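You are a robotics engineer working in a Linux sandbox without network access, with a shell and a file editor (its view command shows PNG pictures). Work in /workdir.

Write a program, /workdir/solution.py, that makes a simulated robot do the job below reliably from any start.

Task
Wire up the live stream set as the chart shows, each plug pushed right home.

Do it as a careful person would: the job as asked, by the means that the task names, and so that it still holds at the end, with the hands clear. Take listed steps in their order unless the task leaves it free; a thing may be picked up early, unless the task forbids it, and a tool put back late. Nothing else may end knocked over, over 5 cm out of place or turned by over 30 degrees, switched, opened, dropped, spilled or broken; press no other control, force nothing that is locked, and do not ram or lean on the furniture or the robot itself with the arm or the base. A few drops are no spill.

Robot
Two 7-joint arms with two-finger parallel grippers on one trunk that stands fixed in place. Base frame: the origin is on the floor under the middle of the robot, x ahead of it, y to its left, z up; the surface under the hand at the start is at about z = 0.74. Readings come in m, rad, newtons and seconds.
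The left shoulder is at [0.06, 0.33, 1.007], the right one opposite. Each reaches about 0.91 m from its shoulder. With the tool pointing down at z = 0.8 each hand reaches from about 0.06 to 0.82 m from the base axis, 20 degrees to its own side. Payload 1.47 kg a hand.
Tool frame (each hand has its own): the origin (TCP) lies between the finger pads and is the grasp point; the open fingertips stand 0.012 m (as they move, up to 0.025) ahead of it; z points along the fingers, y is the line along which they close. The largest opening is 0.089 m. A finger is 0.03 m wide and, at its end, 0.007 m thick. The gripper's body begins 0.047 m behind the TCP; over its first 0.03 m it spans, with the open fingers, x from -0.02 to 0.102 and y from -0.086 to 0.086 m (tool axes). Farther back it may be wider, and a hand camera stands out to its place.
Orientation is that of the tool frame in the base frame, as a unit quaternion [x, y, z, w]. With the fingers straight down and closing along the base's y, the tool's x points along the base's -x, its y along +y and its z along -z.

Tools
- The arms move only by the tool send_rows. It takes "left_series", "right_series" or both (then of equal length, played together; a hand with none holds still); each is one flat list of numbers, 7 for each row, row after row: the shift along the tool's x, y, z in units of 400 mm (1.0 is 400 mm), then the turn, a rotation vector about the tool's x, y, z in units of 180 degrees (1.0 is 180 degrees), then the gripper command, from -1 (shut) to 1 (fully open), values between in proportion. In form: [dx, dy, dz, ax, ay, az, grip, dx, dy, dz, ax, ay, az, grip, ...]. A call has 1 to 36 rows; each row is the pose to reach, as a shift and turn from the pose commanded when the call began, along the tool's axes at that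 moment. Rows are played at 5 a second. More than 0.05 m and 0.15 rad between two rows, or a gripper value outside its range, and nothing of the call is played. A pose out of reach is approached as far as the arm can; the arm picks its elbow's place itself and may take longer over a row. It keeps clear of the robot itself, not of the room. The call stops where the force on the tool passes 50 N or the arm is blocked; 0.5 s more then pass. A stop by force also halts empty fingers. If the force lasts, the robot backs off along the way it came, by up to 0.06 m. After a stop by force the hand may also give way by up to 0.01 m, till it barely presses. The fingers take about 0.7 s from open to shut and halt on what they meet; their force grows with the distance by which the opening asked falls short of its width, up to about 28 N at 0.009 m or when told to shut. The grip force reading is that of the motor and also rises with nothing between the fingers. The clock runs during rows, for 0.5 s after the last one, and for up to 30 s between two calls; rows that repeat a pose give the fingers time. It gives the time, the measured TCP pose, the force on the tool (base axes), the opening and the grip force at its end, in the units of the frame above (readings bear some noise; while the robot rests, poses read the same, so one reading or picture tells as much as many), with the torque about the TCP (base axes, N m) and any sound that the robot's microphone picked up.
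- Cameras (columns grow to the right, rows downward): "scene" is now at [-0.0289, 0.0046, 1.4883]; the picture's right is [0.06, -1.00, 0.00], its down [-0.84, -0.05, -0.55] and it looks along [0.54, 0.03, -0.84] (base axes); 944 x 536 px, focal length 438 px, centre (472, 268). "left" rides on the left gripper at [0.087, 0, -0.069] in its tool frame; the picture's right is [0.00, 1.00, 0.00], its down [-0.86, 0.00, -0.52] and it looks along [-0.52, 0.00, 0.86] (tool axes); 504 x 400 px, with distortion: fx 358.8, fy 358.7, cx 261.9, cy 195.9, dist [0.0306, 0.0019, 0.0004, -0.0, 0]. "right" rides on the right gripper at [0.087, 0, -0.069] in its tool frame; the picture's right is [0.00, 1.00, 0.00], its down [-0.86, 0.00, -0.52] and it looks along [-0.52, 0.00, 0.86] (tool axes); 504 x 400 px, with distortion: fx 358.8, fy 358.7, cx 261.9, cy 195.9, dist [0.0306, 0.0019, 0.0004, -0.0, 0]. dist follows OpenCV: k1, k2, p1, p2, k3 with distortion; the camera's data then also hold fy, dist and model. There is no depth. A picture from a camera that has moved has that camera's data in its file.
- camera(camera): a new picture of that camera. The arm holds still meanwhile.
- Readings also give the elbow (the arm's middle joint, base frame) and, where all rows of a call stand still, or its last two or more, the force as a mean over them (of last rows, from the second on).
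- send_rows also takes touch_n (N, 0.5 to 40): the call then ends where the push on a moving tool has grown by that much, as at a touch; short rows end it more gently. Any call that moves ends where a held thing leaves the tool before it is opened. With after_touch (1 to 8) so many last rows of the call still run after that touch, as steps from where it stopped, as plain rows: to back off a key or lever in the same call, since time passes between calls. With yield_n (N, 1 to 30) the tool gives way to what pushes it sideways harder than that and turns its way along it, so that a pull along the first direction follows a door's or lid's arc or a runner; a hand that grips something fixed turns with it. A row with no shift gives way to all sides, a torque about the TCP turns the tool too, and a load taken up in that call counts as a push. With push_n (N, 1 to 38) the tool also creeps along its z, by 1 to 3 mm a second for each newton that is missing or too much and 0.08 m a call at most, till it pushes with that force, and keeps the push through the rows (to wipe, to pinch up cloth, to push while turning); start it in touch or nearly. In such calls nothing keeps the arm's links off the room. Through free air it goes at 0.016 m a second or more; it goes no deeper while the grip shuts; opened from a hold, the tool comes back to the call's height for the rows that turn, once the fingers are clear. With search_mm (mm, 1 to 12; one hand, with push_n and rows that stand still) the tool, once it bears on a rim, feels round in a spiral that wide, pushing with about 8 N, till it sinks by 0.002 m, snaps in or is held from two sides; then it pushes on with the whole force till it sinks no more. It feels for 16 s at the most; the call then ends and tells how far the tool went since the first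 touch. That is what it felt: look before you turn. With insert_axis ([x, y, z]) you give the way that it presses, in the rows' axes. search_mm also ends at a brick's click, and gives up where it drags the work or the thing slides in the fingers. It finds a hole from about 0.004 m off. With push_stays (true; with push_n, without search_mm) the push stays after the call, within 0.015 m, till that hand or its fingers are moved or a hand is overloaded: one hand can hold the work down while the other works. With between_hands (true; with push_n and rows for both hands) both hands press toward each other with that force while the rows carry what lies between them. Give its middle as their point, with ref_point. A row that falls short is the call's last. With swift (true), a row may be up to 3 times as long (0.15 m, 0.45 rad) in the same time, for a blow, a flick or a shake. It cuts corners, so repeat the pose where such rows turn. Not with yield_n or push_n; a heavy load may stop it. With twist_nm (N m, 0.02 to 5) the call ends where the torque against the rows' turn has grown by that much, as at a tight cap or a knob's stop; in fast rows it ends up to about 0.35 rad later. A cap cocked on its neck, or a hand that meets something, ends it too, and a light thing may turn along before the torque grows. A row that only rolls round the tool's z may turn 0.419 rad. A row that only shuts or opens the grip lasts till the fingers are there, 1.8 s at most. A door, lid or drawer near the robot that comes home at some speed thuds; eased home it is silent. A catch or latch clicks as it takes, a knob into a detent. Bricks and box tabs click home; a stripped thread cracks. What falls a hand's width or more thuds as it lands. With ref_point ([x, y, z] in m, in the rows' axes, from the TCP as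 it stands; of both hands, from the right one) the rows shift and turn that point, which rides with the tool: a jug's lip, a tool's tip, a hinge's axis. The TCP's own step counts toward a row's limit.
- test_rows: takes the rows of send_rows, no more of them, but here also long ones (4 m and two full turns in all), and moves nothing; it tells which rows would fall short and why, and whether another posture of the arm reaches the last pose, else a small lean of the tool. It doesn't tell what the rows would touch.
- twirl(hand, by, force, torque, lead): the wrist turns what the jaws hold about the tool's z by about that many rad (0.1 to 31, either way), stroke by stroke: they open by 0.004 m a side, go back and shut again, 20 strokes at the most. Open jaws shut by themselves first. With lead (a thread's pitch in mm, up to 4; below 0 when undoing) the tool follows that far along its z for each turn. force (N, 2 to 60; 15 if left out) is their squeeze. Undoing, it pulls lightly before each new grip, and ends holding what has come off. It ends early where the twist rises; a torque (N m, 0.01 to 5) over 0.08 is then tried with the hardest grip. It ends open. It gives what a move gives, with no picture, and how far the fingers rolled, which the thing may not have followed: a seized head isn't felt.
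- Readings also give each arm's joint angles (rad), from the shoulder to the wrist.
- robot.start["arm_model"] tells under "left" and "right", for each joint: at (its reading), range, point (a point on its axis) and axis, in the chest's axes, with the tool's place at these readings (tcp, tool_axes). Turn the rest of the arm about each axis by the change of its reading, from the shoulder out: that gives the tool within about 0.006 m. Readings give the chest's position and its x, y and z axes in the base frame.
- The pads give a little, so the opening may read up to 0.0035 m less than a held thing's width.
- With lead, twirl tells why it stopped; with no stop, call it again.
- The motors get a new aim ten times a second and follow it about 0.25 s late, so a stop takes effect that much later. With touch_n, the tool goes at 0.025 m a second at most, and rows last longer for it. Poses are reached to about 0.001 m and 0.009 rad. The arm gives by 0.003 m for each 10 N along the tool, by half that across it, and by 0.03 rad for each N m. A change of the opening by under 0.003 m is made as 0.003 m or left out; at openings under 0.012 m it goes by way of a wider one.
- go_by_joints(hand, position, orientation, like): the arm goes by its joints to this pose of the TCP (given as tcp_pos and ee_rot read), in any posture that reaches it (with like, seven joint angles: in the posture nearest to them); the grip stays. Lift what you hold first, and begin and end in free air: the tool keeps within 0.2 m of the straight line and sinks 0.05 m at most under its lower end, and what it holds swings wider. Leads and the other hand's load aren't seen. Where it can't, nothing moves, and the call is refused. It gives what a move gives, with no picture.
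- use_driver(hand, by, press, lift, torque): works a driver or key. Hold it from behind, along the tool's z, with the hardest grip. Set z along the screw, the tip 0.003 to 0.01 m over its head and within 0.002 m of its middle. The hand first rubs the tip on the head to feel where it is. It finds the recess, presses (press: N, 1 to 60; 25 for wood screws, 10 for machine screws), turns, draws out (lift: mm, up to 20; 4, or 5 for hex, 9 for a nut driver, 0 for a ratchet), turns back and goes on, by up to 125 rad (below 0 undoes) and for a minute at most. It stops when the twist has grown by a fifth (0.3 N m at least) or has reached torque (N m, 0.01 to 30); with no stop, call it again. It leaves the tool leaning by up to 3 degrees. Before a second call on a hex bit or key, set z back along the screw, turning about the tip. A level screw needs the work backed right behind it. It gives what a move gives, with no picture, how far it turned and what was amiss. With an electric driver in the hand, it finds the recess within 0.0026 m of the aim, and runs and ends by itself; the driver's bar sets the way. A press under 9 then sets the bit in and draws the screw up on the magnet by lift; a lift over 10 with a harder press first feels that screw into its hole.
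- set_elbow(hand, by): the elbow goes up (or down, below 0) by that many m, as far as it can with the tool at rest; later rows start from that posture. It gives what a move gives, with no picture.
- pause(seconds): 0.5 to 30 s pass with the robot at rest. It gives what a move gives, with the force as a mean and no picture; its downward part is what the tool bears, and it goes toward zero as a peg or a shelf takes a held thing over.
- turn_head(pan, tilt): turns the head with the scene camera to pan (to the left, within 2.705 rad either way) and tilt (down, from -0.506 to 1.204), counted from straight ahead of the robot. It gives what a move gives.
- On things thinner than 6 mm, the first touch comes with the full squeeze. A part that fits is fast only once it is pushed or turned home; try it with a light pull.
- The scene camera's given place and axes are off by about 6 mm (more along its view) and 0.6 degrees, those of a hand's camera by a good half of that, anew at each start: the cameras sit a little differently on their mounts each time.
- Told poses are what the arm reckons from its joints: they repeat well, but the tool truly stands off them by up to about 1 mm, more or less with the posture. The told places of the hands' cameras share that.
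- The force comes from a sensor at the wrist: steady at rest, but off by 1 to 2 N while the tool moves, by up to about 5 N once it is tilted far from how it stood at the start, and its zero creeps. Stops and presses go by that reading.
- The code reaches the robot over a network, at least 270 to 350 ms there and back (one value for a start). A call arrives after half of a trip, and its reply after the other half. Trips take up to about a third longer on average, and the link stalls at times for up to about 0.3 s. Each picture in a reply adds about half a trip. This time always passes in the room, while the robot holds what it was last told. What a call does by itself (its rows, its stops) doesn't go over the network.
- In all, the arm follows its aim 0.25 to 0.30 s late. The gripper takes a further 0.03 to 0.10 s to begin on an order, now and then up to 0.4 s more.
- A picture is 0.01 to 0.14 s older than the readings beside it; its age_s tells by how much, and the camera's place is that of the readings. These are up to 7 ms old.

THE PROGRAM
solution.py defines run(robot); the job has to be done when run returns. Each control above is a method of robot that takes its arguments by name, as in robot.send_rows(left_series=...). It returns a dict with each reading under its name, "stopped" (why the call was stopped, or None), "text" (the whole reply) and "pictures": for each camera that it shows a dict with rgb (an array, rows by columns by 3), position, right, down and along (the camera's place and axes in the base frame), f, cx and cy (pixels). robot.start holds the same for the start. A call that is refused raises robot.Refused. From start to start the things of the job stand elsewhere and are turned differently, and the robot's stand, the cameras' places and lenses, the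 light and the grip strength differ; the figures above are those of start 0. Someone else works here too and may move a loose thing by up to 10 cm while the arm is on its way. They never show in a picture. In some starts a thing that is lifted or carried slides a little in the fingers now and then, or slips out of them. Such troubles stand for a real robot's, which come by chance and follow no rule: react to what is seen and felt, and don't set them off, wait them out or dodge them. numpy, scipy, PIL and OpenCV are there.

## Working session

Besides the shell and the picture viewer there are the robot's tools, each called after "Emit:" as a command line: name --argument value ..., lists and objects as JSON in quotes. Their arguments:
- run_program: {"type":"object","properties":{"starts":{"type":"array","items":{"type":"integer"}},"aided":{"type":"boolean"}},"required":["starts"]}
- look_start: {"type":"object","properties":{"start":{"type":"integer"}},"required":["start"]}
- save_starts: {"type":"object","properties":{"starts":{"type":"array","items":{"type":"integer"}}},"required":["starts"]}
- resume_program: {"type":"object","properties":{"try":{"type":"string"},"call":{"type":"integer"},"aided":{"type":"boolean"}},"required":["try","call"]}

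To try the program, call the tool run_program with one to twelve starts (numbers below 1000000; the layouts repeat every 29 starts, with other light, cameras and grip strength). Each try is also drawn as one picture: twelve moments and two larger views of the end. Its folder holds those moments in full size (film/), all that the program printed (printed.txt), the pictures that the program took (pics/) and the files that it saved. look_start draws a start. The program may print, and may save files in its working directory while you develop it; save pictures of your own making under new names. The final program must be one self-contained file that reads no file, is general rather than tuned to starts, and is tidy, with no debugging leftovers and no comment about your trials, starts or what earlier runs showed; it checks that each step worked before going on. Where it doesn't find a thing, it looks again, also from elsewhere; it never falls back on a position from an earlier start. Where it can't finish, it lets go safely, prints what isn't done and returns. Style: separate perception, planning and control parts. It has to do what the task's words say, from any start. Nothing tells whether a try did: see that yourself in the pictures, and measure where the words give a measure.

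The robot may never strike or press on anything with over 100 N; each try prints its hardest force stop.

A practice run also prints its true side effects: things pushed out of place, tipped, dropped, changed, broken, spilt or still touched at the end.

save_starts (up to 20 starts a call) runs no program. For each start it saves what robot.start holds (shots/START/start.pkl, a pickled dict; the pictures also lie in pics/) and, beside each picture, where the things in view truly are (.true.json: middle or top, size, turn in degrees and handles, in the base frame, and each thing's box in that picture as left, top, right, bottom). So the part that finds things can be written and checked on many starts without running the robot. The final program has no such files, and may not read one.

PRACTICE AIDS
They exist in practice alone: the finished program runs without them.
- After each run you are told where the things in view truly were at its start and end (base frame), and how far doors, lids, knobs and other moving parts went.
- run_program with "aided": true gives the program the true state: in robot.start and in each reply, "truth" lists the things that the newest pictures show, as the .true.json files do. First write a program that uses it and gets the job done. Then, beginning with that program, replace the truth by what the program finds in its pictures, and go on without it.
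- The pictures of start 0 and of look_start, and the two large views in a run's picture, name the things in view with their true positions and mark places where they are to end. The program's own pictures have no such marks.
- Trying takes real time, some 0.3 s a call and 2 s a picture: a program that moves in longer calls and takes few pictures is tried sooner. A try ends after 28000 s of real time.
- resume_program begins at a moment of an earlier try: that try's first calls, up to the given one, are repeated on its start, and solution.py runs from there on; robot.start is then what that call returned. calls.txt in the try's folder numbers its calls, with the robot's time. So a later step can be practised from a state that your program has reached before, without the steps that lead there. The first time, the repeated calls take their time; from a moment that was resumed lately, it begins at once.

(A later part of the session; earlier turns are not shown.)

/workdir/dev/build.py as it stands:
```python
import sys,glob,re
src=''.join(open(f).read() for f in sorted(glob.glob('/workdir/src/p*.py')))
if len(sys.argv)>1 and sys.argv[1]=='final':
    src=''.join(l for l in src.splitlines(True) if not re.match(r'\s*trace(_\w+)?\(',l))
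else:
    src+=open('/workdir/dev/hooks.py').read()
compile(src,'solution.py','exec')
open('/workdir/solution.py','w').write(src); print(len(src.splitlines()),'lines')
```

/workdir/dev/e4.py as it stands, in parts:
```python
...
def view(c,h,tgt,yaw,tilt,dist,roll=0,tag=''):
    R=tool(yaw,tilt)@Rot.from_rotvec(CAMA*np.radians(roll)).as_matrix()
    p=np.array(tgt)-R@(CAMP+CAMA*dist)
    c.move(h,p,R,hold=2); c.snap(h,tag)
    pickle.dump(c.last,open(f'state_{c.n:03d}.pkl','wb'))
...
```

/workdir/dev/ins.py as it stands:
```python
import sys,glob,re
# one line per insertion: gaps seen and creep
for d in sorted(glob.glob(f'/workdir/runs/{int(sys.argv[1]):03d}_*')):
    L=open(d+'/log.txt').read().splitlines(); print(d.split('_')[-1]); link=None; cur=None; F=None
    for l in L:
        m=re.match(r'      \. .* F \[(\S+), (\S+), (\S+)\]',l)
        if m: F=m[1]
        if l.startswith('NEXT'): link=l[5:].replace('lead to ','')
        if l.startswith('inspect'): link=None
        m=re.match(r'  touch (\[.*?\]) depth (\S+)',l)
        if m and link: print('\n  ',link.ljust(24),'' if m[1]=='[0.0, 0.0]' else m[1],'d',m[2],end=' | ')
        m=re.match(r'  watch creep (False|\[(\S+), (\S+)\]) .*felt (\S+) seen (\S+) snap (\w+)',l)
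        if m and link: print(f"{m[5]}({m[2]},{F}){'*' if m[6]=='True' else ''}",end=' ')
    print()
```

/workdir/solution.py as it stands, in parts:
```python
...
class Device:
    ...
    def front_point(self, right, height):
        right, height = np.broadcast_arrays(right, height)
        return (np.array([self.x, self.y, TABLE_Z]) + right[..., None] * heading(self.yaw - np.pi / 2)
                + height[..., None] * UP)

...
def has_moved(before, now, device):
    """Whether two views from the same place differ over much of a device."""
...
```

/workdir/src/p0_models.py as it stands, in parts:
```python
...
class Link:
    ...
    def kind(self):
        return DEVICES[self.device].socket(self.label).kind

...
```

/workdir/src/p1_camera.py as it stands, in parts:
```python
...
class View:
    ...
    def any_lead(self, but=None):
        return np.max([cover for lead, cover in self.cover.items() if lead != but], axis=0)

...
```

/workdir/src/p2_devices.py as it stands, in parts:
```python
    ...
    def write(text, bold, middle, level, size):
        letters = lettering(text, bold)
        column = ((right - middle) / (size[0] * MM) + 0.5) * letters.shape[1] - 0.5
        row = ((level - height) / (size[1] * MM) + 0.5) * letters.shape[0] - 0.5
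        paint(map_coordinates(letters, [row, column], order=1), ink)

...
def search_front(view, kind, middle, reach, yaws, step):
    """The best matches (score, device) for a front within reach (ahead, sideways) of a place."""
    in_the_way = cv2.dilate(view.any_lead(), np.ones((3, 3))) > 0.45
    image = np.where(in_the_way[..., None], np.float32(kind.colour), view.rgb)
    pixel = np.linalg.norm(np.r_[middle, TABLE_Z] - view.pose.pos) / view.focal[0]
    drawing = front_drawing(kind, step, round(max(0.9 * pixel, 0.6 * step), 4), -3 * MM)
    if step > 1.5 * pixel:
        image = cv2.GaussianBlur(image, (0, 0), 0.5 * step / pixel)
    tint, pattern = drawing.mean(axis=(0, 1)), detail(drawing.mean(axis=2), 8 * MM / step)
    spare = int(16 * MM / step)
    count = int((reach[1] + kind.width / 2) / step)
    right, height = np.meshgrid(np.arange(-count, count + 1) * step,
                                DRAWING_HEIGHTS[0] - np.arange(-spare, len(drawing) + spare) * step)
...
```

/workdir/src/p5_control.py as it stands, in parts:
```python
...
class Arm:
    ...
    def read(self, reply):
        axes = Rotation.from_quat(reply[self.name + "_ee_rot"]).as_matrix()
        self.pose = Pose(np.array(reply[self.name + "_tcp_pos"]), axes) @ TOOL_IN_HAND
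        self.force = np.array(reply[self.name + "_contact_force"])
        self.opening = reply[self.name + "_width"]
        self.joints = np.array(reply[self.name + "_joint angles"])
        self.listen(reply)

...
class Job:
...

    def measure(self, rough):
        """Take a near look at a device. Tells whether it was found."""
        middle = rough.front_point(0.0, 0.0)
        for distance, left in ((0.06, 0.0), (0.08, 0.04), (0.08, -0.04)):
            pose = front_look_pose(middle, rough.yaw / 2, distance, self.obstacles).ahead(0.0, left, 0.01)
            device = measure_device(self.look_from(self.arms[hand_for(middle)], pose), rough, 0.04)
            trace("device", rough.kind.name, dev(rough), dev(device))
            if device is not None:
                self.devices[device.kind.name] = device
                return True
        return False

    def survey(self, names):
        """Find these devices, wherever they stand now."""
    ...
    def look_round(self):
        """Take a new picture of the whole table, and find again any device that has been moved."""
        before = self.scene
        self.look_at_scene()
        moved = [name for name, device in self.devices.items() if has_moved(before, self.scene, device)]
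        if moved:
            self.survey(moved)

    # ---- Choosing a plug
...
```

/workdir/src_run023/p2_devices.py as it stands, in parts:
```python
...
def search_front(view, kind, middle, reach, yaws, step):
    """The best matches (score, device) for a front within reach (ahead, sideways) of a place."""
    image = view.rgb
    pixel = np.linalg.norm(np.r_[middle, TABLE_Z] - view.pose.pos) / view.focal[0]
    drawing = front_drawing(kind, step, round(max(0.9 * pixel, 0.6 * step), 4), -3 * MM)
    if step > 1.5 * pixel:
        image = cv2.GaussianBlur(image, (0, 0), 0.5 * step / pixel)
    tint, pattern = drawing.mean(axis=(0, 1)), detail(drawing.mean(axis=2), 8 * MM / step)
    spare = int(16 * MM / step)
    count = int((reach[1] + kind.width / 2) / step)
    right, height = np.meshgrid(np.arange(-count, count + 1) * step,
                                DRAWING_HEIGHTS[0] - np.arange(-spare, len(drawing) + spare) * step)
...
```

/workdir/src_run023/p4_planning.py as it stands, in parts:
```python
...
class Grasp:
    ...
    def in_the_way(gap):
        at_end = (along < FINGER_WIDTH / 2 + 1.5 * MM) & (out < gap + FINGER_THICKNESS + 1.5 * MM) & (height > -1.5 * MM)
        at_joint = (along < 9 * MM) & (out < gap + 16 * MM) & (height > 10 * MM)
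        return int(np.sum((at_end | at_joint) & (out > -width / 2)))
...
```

View /workdir/v/b.png

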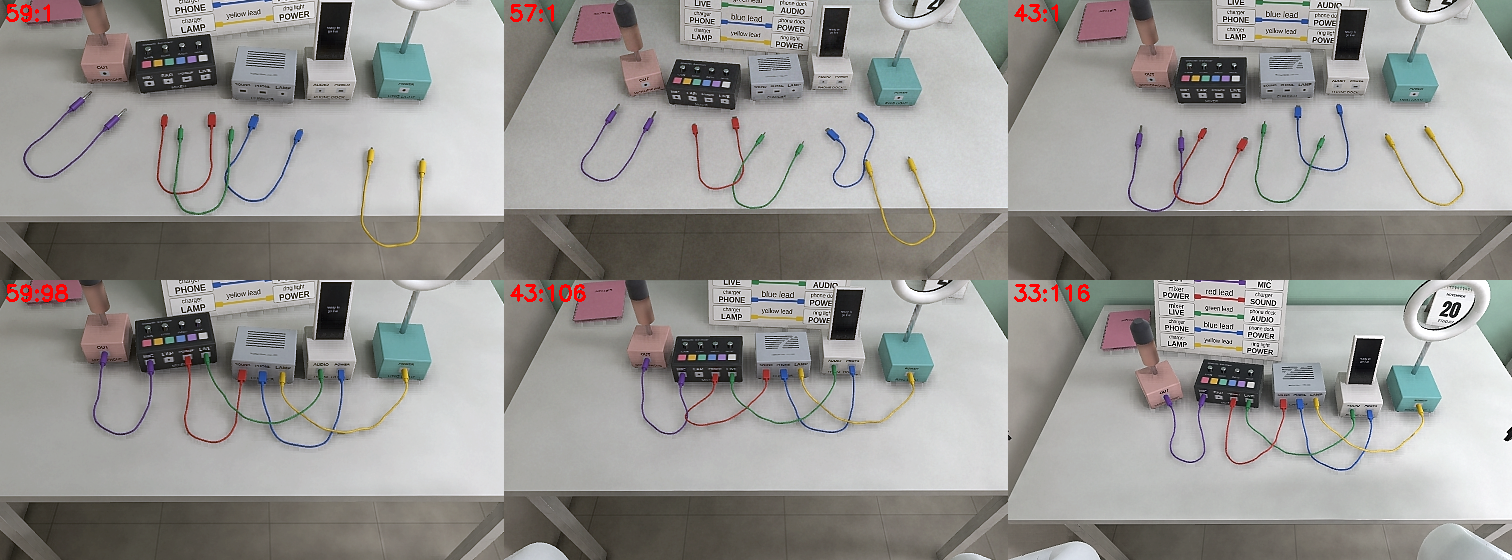

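```bash
cd /workdir; python3 - <<'EOF'
p='src/p2_devices.py'; s=open(p).read()
s=s.replace('''    in_the_way = cv2.dilate(view.any_lead(), np.ones((3, 3))) > 0.45
    image = np.where(in_the_way[..., None], np.float32(kind.colour), view.rgb)
''','''    image = view.rgb
''')
open(p,'w').write(s)
EOF
for d in runs/01[5-9]_* runs/02*; do awk -v d=$d '/^NEXT/{n=1} n&&/^device /{print d, $0} /isn.t where it was seen/{print d,$0}' $d/log.txt 2>/dev/null; done | cut -c1-170; ls runs/023_start32 | grep -v pkl; tail -5 runs/023_start32/printed.txt
```

```text
runs/016_start0 SETBACK ['green lead to mixer LIVE'] the socket isn't where it was seen
runs/016_start0 SETBACK ['green lead to mixer LIVE'] the socket isn't where it was seen
runs/016_start0 SETBACK ['green lead to mixer LIVE'] the socket isn't where it was seen
runs/016_start0 SETBACK ['green lead to mixer LIVE'] the socket isn't where it was seen
runs/016_start0 SETBACK ['green lead to mixer LIVE'] the socket isn't where it was seen
runs/016_start0 SETBACK ['green lead to mixer LIVE'] the socket isn't where it was seen
runs/016_start0 device mixer (768.3, -72.3, -10.0) None
runs/016_start0 device mixer (768.3, -72.3, -10.0) None
runs/016_start0 device mixer (768.3, -72.3, -10.0) None
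runs/016_start0 device charger (800.2, -95.3, 10.0) None
runs/016_start0 device charger (800.2, -95.3, 10.0) None
runs/016_start0 device charger (800.2, -95.3, 10.0) None
runs/016_start0 device charger (768.4, 517.2, 0.0) None
runs/016_start0 device charger (768.4, 517.2, 0.0) None
runs/016_start0 device charger (768.4, 517.2, 0.0) None
runs/016_start0 device charger (764.1, 79.4, 0.0) None
runs/016_start0 device charger (764.1, 79.4, 0.0) None
runs/016_start0 device charger (764.1, 79.4, 0.0) None
runs/016_start0 device charger (760.0, -90.0, 0.0) None
runs/016_start0 device charger (760.0, -90.0, 0.0) None
runs/016_start0 device charger (760.0, -90.0, 0.0) None
runs/016_start0 device charger (760.0, -440.0, 0.0) None
runs/016_start0 device charger (760.0, -440.0, 0.0) None
runs/016_start0 device charger (760.0, -440.0, 0.0) None
runs/016_start0 device charger (476.2, -410.3, -30.0) None
runs/016_start0 device charger (476.2, -410.3, -30.0) None
runs/016_start0 device charger (476.2, -410.3, -30.0) None
runs/016_start0 device charger (485.4, 244.0, 30.0) None
runs/016_start0 device charger (485.4, 244.0, 30.0) None
runs/016_start0 device charger (485.4, 244.0, 30.0) None
runs/016_start0 device charger (767.4, 69.5, 0.0) None
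runs/016_start0 device charger (767.4, 69.5, 0.0) None
runs/016_start0 device charger (767.4, 69.5, 0.0) None
runs/016_start0 device charger (763.3, -75.0, 0.0) None
runs/016_start0 device charger (763.3, -75.0, 0.0) None
runs/016_start0 device charger (763.3, -75.0, 0.0) None
runs/016_start0 device charger (760.8, -376.3, 0.0) None
runs/016_start0 device charger (760.8, -376.3, 0.0) None
runs/016_start0 device charger (760.8, -376.3, 0.0) None
runs/016_start0 device charger (800.7, -97.8, 10.0) None
runs/016_start0 device charger (800.7, -97.8, 10.0) None
runs/016_start0 device charger (800.7, -97.8, 10.0) None
runs/016_start0 device charger (763.3, 499.3, 0.0) None
runs/016_start0 device charger (763.3, 499.3, 0.0) None
runs/016_start0 device charger (763.3, 499.3, 0.0) None
runs/016_start0 device charger (764.2, 76.8, 0.0) None
runs/016_start0 device charger (764.2, 76.8, 0.0) None
runs/016_start0 device charger (764.2, 76.8, 0.0) None
runs/016_start0 device charger (760.0, -77.5, 0.0) None
runs/016_start0 device charger (760.0, -77.5, 0.0) None
runs/016_start0 device charger (760.0, -77.5, 0.0) None
runs/016_start0 device charger (763.3, -392.8, 0.0) None
runs/016_start0 device charger (763.3, -392.8, 0.0) None
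runs/016_start0 device charger (763.3, -392.8, 0.0) None
runs/016_start0 device phone dock (812.0, 496.1, 10.0) None
runs/016_start0 device phone dock (812.0, 496.1, 10.0) None
runs/016_start0 device phone dock (812.0, 496.1, 10.0) None
runs/016_start0 device phone dock (508.5, 530.0, 20.0) None
runs/016_start0 device phone dock (508.5, 530.0, 20.0) None
runs/016_start0 device phone dock (508.5, 530.0, 20.0) None
runs/016_start0 device phone dock (763.4, 12.7, 0.0) None
runs/016_start0 device phone dock (763.4, 12.7, 0.0) None
runs/016_start0 device phone dock (763.4, 12.7, 0.0) None
runs/016_start0 device phone dock (760.0, -267.5, 0.0) None
runs/016_start0 device phone dock (760.0, -267.5, 0.0) None
runs/016_start0 device phone dock (760.0, -267.5, 0.0) None
runs/016_start0 device phone dock (759.3, -309.3, 0.0) None
runs/016_start0 device phone dock (759.3, -309.3, 0.0) None
runs/016_start0 device phone dock (759.3, -309.3, 0.0) None
runs/016_start0 device phone dock (779.5, 6.6, 10.0) None
runs/016_start0 device phone dock (779.5, 6.6, 10.0) None
runs/016_start0 device phone dock (779.5, 6.6, 10.0) None
runs/016_start0 device phone dock (517.5, 487.8, 10.0) None
runs/016_start0 device phone dock (517.5, 487.8, 10.0) None
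runs/016_start0 device phone dock (517.5, 487.8, 10.0) None
runs/016_start0 device phone dock (752.5, 195.8, 0.0) None
runs/016_start0 device phone dock (752.5, 195.8, 0.0) None
runs/016_start0 device phone dock (752.5, 195.8, 0.0) None
runs/016_start0 device phone dock (763.3, -267.9, 0.0) None
runs/016_start0 device phone dock (763.3, -267.9, 0.0) None
runs/016_start0 device phone dock (763.3, -267.9, 0.0) None
runs/017_start0 device phone dock (594.7, -226.0, -10.0) (594.8, -225.0, -7.8)
runs/017_start0 device mixer (638.6, 126.5, 10.0) (638.7, 125.3, 5.6)
runs/017_start0 device mixer (648.7, 123.4, 10.0) (648.7, 123.6, 8.7)
runs/017_start0 device mixer (663.5, 125.9, 10.0) (664.1, 124.5, 12.1)
runs/017_start0 device mixer (675.8, 128.0, 10.0) (675.7, 126.0, 15.2)
runs/017_start0 device mixer (685.9, 131.1, 20.0) (686.0, 129.8, 18.2)
runs/017_start1 device mixer (733.8, 183.6, 10.0) (732.4, 184.1, 7.8)
runs/017_start1 device mixer (775.2, 187.0, 20.0) (775.1, 188.3, 17.9)
runs/017_start4 device mixer (720.3, 81.1, 20.0) (720.0, 81.6, 17.0)
runs/017_start4 device phone dock (574.2, -264.9, -10.0) (573.3, -264.3, -11.6)
runs/017_start4 device ring light (599.4, -412.3, -20.0) (597.6, -413.9, -21.5)
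runs/017_start5 device phone dock (737.4, -186.9, 0.0) (737.1, -187.9, -1.7)
runs/017_start5 device phone dock (762.7, -188.1, 0.0) (761.7, -189.4, 3.7)
runs/017_start8 device mixer (760.4, 147.2, 30.0) (761.3, 146.9, 25.9)
runs/017_start8 device charger (762.5, -80.6, -20.0) (762.2, -81.0, -20.1)
runs/021_start13 device mixer (739.3, 106.9, 10.0) None
runs/021_start13 device mixer (739.3, 106.9, 10.0) None
runs/021_start13 device mixer (739.3, 106.9, 10.0) None
runs/021_start13 device mixer (720.7, 189.4, 10.0) (727.3, 191.2, 5.0)
runs/021_start16 device phone dock (754.6, -69.5, 0.0) (753.4, -69.8, 1.3)
runs/021_start16 device phone dock (745.4, -49.1, -10.0) (745.3, -48.4, -10.7)
runs/021_start30 device phone dock (739.9, -186.1, 20.0) (740.4, -185.9, 20.6)
runs/021_start33 device ring light (597.3, -410.9, -20.0) (598.3, -414.6, -21.1)
runs/021_start34 device mixer (757.1, 185.6, 20.0) (757.8, 184.9, 21.5)
runs/023_start32 device phone dock (675.2, -230.9, 0.0) (676.8, -232.4, 3.4)
runs/023_start32 device ring light (612.4, -347.8, -30.0) (610.8, -352.5, -31.8)
runs/023_start53 device charger (686.9, 4.6, 20.0) (687.1, 4.2, 15.8)
runs/023_start57 device phone dock (789.3, -211.0, -10.0) (789.9, -210.7, -3.9)
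runs/023_start57 device ring light (696.4, -354.2, -20.0) (697.7, -357.4, -18.4)
calls.txt
film
film.png
log.txt
pics
printed.txt
solution.py
Not done: red lead to charger SOUND
```

```bash
cd /workdir; python3 - <<'EOF'
p='src/p5_control.py'; s=open(p).read()
s=s.replace('''    def measure(self, rough):
        """Take a near look at a device. Tells whether it was found."""
        middle = rough.front_point(0.0, 0.0)
        for distance, left in ((0.06, 0.0), (0.08, 0.04), (0.08, -0.04)):
''','''    def measure(self, rough, nearest=0.06):
        """Take a near look at a device. Tells whether it was found."""
        middle = rough.front_point(0.0, 0.0)
        for distance, left in ((nearest, 0.0), (nearest + 0.02, 0.04), (nearest + 0.02, -0.04)):
''')
s=s.replace('''        moved = [name for name, device in self.devices.items() if has_moved(before, self.scene, device)]
        if moved:
            self.survey(moved)
''','''        lost = [device.kind.name for device in self.obstacles
                if has_moved(before, self.scene, device) and not self.measure(device, nearest=0.11)]
        if lost:
            self.survey(lost)
''')
open(p,'w').write(s)
EOF
cd dev; python3 t21.py 7 9 2>&1 | cut -c1-210 | head -24; cd ..; python3 dev/build.py; python3 -m py_compile solution.py && echo ok
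```

```text
yellow lead to ring light POWER
   0 left 6 0.3s wait [484.1, 0.0] 310 [10, 45] lean 70 camz 0.9 room 19 spare 23 | [6, 42] lean 62 camz 0.9 room 19 spare 22 |
   3 left 6 0.3s wait [486.2, 0.0] 315 [6, 42] lean 62 camz -0.2 room 26 spare 16 | [3, 56] lean 62 camz -0.1 room 22 spare 12 |
   7 left 0 0.1s wait [579.4, 16.6] 213
   30 left 0 0.1s wait [573.9, 0.0] 264
   33 left 0 0.1s wait [471.8, 0.0] 362
   34 left 0 0.1s wait [589.1, 0.0] 262
   37 left 0 0.1s wait [540.3, 0.0] 309
   13 left 1 0.1s wait [570.0, 0.0] 259 [10, 45] lean 70 camz 0.7 room 12 spare 0 |
   16 left 6 0.5s wait [574.1, 70.8] 240 [4, 57] lean 62 camz -0.1 room 22 spare 44 | [10, 60] lean 62 camz -0.0 room 18 spare 58 |
green lead to phone dock AUDIO
   0 left 6 1.8s wait [484.1, 93.8] 213 [32, 45] lean 70 camz 0.9 room 21 spare 74 | [40, 47] lean 70 camz 0.9 room 20 spare 100 |
   3 left 6 1.1s wait [486.2, 82.1] 237 [40, 46] lean 70 camz 0.9 room 23 spare 38 | [28, 45] lean 70 camz 0.9 room 20 spare 39 |
   7 left 6 1.5s wait [579.4, 189.1] 218 [32, 45] lean 70 camz 0.9 room 17 spare 56 | [26, 42] lean 70 camz 0.9 room 16 spare 58 |
   30 left 6 1.4s wait [573.9, 141.5] 216 [40, 47] lean 70 camz 0.9 room 22 spare 46 | [28, 44] lean 70 camz 0.9 room 19 spare 47 |
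   33 left 6 1.7s wait [471.8, 37.3] 215 [32, 45] lean 70 camz 0.9 room 21 spare 59 | [32, 45] lean 55 camz -0.2 room 17 spare 90 |
   34 left 6 1.2s wait [589.1, 130.0] 216 [40, 46] lean 70 camz 0.9 room 22 spare 32 | [32, 45] lean 70 camz 0.9 room 19 spare 56 |
   37 left 6 1.3s wait [540.3, 84.1] 218 [26, 57] lean 62 camz -0.1 room 21 spare 63 | [32, 45] lean 55 camz -0.2 room 19 spare 64 |
   13 left 6 1.2s wait [570.0, 146.1] 220 [26, 42] lean 70 camz 0.9 room 18 spare 54 | [37, 47] lean 70 camz 0.9 room 18 spare 53 |
   16 left 6 1.3s wait [574.1, 240.7] 229 [40, 46] lean 70 camz 0.9 room 23 spare 37 | [28, 45] lean 62 camz 0.9 room 19 spare 37 |
2054 lines
ok
```

Emit:
run_program --starts '[32,57,63,53]'

```text
start 32: the program ran to its end; ended at 790 s after 381 calls; force stops 0; side effects: none; picture: runs/025_start32/film.png
truly, at the start (base frame, m): purple lead middle [0.381, 0.274, 0.743]; purple plug middle [0.511, 0.32, 0.747], turned -94.0 degrees; purple plug middle [0.504, 0.212, 0.747], turned -94.0 degrees; red lead middle [0.399, 0.124, 0.743]; red plug middle [0.507, 0.169, 0.745], turned -105.0 degrees; red plug middle [0.519, 0.054, 0.745], turned -95.0 degrees; green lead middle [0.402, 0.107, 0.744]; green plug middle [0.538, 0.097, 0.746], turned -116.0 degrees; green plug middle [0.478, 0.007, 0.746], turned -117.0 degrees; blue lead middle [0.403, -0.09, 0.743]; blue plug middle [0.52, -0.036, 0.745], turned -91.0 degrees; blue plug middle [0.519, -0.144, 0.745], turned -91.0 degrees; yellow lead middle [0.323, -0.295, 0.743]; yellow plug middle [0.452, -0.303, 0.746], turned -118.0 degrees; yellow plug middle [0.401, -0.398, 0.746], turned -118.0 degrees; ring light middle [0.651, -0.41, 0.929], turned -95.0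 degrees
truly, at the end (base frame, m): purple lead middle [0.477, 0.274, 0.756]; purple plug middle [0.613, 0.312, 0.774], turned -103.0 degrees; purple plug middle [0.586, 0.196, 0.774], turned -95.0 degrees; red lead middle [0.484, 0.032, 0.755]; red plug middle [0.57, 0.108, 0.773], turned -92.0 degrees; red plug middle [0.621, -0.026, 0.773], turned -91.0 degrees; green lead middle [0.52, -0.088, 0.761]; green plug middle [0.571, 0.065, 0.774], turned -94.0 degrees; green plug middle [0.651, -0.215, 0.774], turned -86.0 degrees; blue lead middle [0.527, -0.177, 0.756]; blue plug middle [0.619, -0.072, 0.774], turned -91.0 degrees; blue plug middle [0.651, -0.263, 0.774], turned -86.0 degrees; yellow lead middle [0.503, -0.249, 0.755]; yellow plug middle [0.619, -0.118, 0.774], turned -91.0 degrees; yellow plug middle [0.571, -0.402, 0.774], turned -96.0 degrees; ring light middle [0.651, -0.41, 0.929], turned -95.0 degrees

start 57: the program ran to its end; ended at 749 s after 361 calls; force stops 0; side effects: none; picture: runs/025_start57/film.png
truly, at the start (base frame, m): purple lead middle [0.518, 0.357, 0.743]; purple plug middle [0.655, 0.377, 0.747], turned -104.0 degrees; purple plug middle [0.628, 0.273, 0.747], turned -104.0 degrees; red lead middle [0.497, 0.08, 0.744]; red plug middle [0.601, 0.152, 0.745], turned -77.0 degrees; red plug middle [0.622, 0.047, 0.745], turned -81.0 degrees; green lead middle [0.447, -0.016, 0.743]; green plug middle [0.57, -0.019, 0.746], turned -119.0 degrees; green plug middle [0.539, -0.117, 0.746], turned -117.0 degrees; blue lead middle [0.509, -0.252, 0.742]; blue plug middle [0.583, -0.207, 0.745], turned -56.0 degrees; blue plug middle [0.644, -0.296, 0.745], turned -56.0 degrees; yellow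 lead middle [0.368, -0.342, 0.739]; yellow plug middle [0.481, -0.279, 0.746], turned -86.0 degrees; yellow plug middle [0.489, -0.386, 0.746], turned -86.0 degrees; mixer middle [0.744, 0.134, 0.779], turned -97.0 degrees
truly, at the end (base frame, m): purple lead middle [0.587, 0.256, 0.756]; purple plug middle [0.734, 0.295, 0.774], turned -70.0 degrees; purple plug middle [0.685, 0.207, 0.774], turned -97.0 degrees; red lead middle [0.57, 0.043, 0.756]; red plug middle [0.667, 0.121, 0.774], turned -97.0 degrees; red plug middle [0.696, -0.021, 0.774], turned -86.0 degrees; green lead middle [0.613, -0.071, 0.761]; green plug middle [0.666, 0.076, 0.774], turned -96.0 degrees; green plug middle [0.744, -0.198, 0.775], turned -89.0 degrees; blue lead middle [0.621, -0.133, 0.756]; blue plug middle [0.7, -0.068, 0.774], turned -84.0 degrees; blue plug middle [0.741, -0.246, 0.774], turned -90.0 degrees; yellow lead middle [0.597, -0.251, 0.755]; yellow plug middle [0.705, -0.113, 0.774], turned -84.0 degrees; yellow plug middle [0.675, -0.395, 0.774], turned -90.0 degrees

start 63: the program ran to its end; ended at 989 s after 482 calls; force stops 0; side effects: none; picture: runs/025_start63/film.png
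truly, at the start (base frame, m): purple lead middle [0.505, 0.294, 0.743]; purple plug middle [0.627, 0.357, 0.747], turned -85.0 degrees; purple plug middle [0.638, 0.249, 0.747], turned -86.0 degrees; red lead middle [0.488, 0.242, 0.743]; red plug middle [0.607, 0.291, 0.745], turned -92.0 degrees; red plug middle [0.6, 0.183, 0.745], turned -93.0 degrees; green lead middle [0.491, 0.055, 0.743]; green plug middle [0.621, 0.037, 0.746], turned -122.0 degrees; green plug middle [0.563, -0.054, 0.746], turned -122.0 degrees; blue lead middle [0.496, -0.205, 0.743]; blue plug middle [0.609, -0.145, 0.745], turned -87.0 degrees; blue plug middle [0.615, -0.253, 0.745], turned -87.0 degrees; yellow lead middle [0.384, -0.161, 0.74]; yellow plug middle [0.516, -0.136, 0.746], turned -102.0 degrees; yellow plug middle [0.478, -0.244, 0.747], turned -103.0 degrees; mixer middle [0.768, 0.19, 0.779], turned -80.0 degrees
truly, at the end (base frame, m): purple lead middle [0.585, 0.286, 0.756]; purple plug middle [0.717, 0.358, 0.774], turned -78.0 degrees; purple plug middle [0.699, 0.243, 0.774], turned -75.0 degrees; red lead middle [0.6, 0.095, 0.756]; red plug middle [0.714, 0.156, 0.773], turned -77.0 degrees; red plug middle [0.714, 0.035, 0.774], turned -105.0 degrees; green lead middle [0.611, -0.021, 0.756]; green plug middle [0.729, 0.114, 0.774], turned -74.0 degrees; green plug middle [0.692, -0.158, 0.774], turned -93.0 degrees; blue lead middle [0.586, -0.095, 0.755]; blue plug middle [0.701, -0.009, 0.774], turned -106.0 degrees; blue plug middle [0.684, -0.205, 0.773], turned -95.0 degrees; yellow lead middle [0.595, -0.191, 0.762]; yellow plug middle [0.675, -0.345, 0.774], turned 90.0 degrees; yellow plug middle [0.689, -0.054, 0.774], turned 75.0 degrees

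start 53: the program ran to its end; ended at 809 s after 376 calls; force stops 0; side effects: none; picture: runs/025_start53/film.png
truly, at the start (base frame, m): purple lead middle [0.455, 0.455, 0.743]; purple plug middle [0.593, 0.455, 0.747], turned -113.0 degrees; purple plug middle [0.551, 0.356, 0.747], turned -113.0 degrees; red lead middle [0.437, 0.159, 0.743]; red plug middle [0.523, 0.254, 0.745], turned -67.0 degrees; red plug middle [0.565, 0.154, 0.745], turned -67.0 degrees; green lead middle [0.488, 0.029, 0.743]; green plug middle [0.595, 0.105, 0.746], turned -79.0 degrees; green plug middle [0.615, -0.001, 0.746], turned -79.0 degrees; blue lead middle [0.457, -0.152, 0.743]; blue plug middle [0.574, -0.1, 0.745], turned -91.0 degrees; blue plug middle [0.573, -0.208, 0.745], turned -91.0 degrees; yellow lead middle [0.328, -0.141, 0.74]; yellow plug middle [0.445, -0.087, 0.746], turned -90.0 degrees; yellow plug middle [0.445, -0.195, 0.746], turned -90.0 degrees; mixer middle [0.7, 0.226, 0.779], turned -91.0 degrees
truly, at the end (base frame, m): purple lead middle [0.52, 0.346, 0.756]; purple plug middle [0.657, 0.402, 0.774], turned -81.0 degrees; purple plug middle [0.634, 0.293, 0.774], turned -91.0 degrees; red lead middle [0.535, 0.127, 0.757]; red plug middle [0.625, 0.205, 0.774], turned -91.0 degrees; red plug middle [0.67, 0.074, 0.774], turned -89.0 degrees; green lead middle [0.536, 0.02, 0.755]; green plug middle [0.628, 0.161, 0.774], turned -91.0 degrees; green plug middle [0.633, -0.117, 0.774], turned -83.0 degrees; blue lead middle [0.546, -0.067, 0.756]; blue plug middle [0.671, 0.028, 0.774], turned -88.0 degrees; blue plug middle [0.637, -0.165, 0.774], turned -81.0 degrees; yellow lead middle [0.553, -0.148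, 0.76]; yellow plug middle [0.673, -0.018, 0.774], turned -89.0 degrees; yellow plug middle [0.623, -0.294, 0.774], turned -94.0 degrees
```

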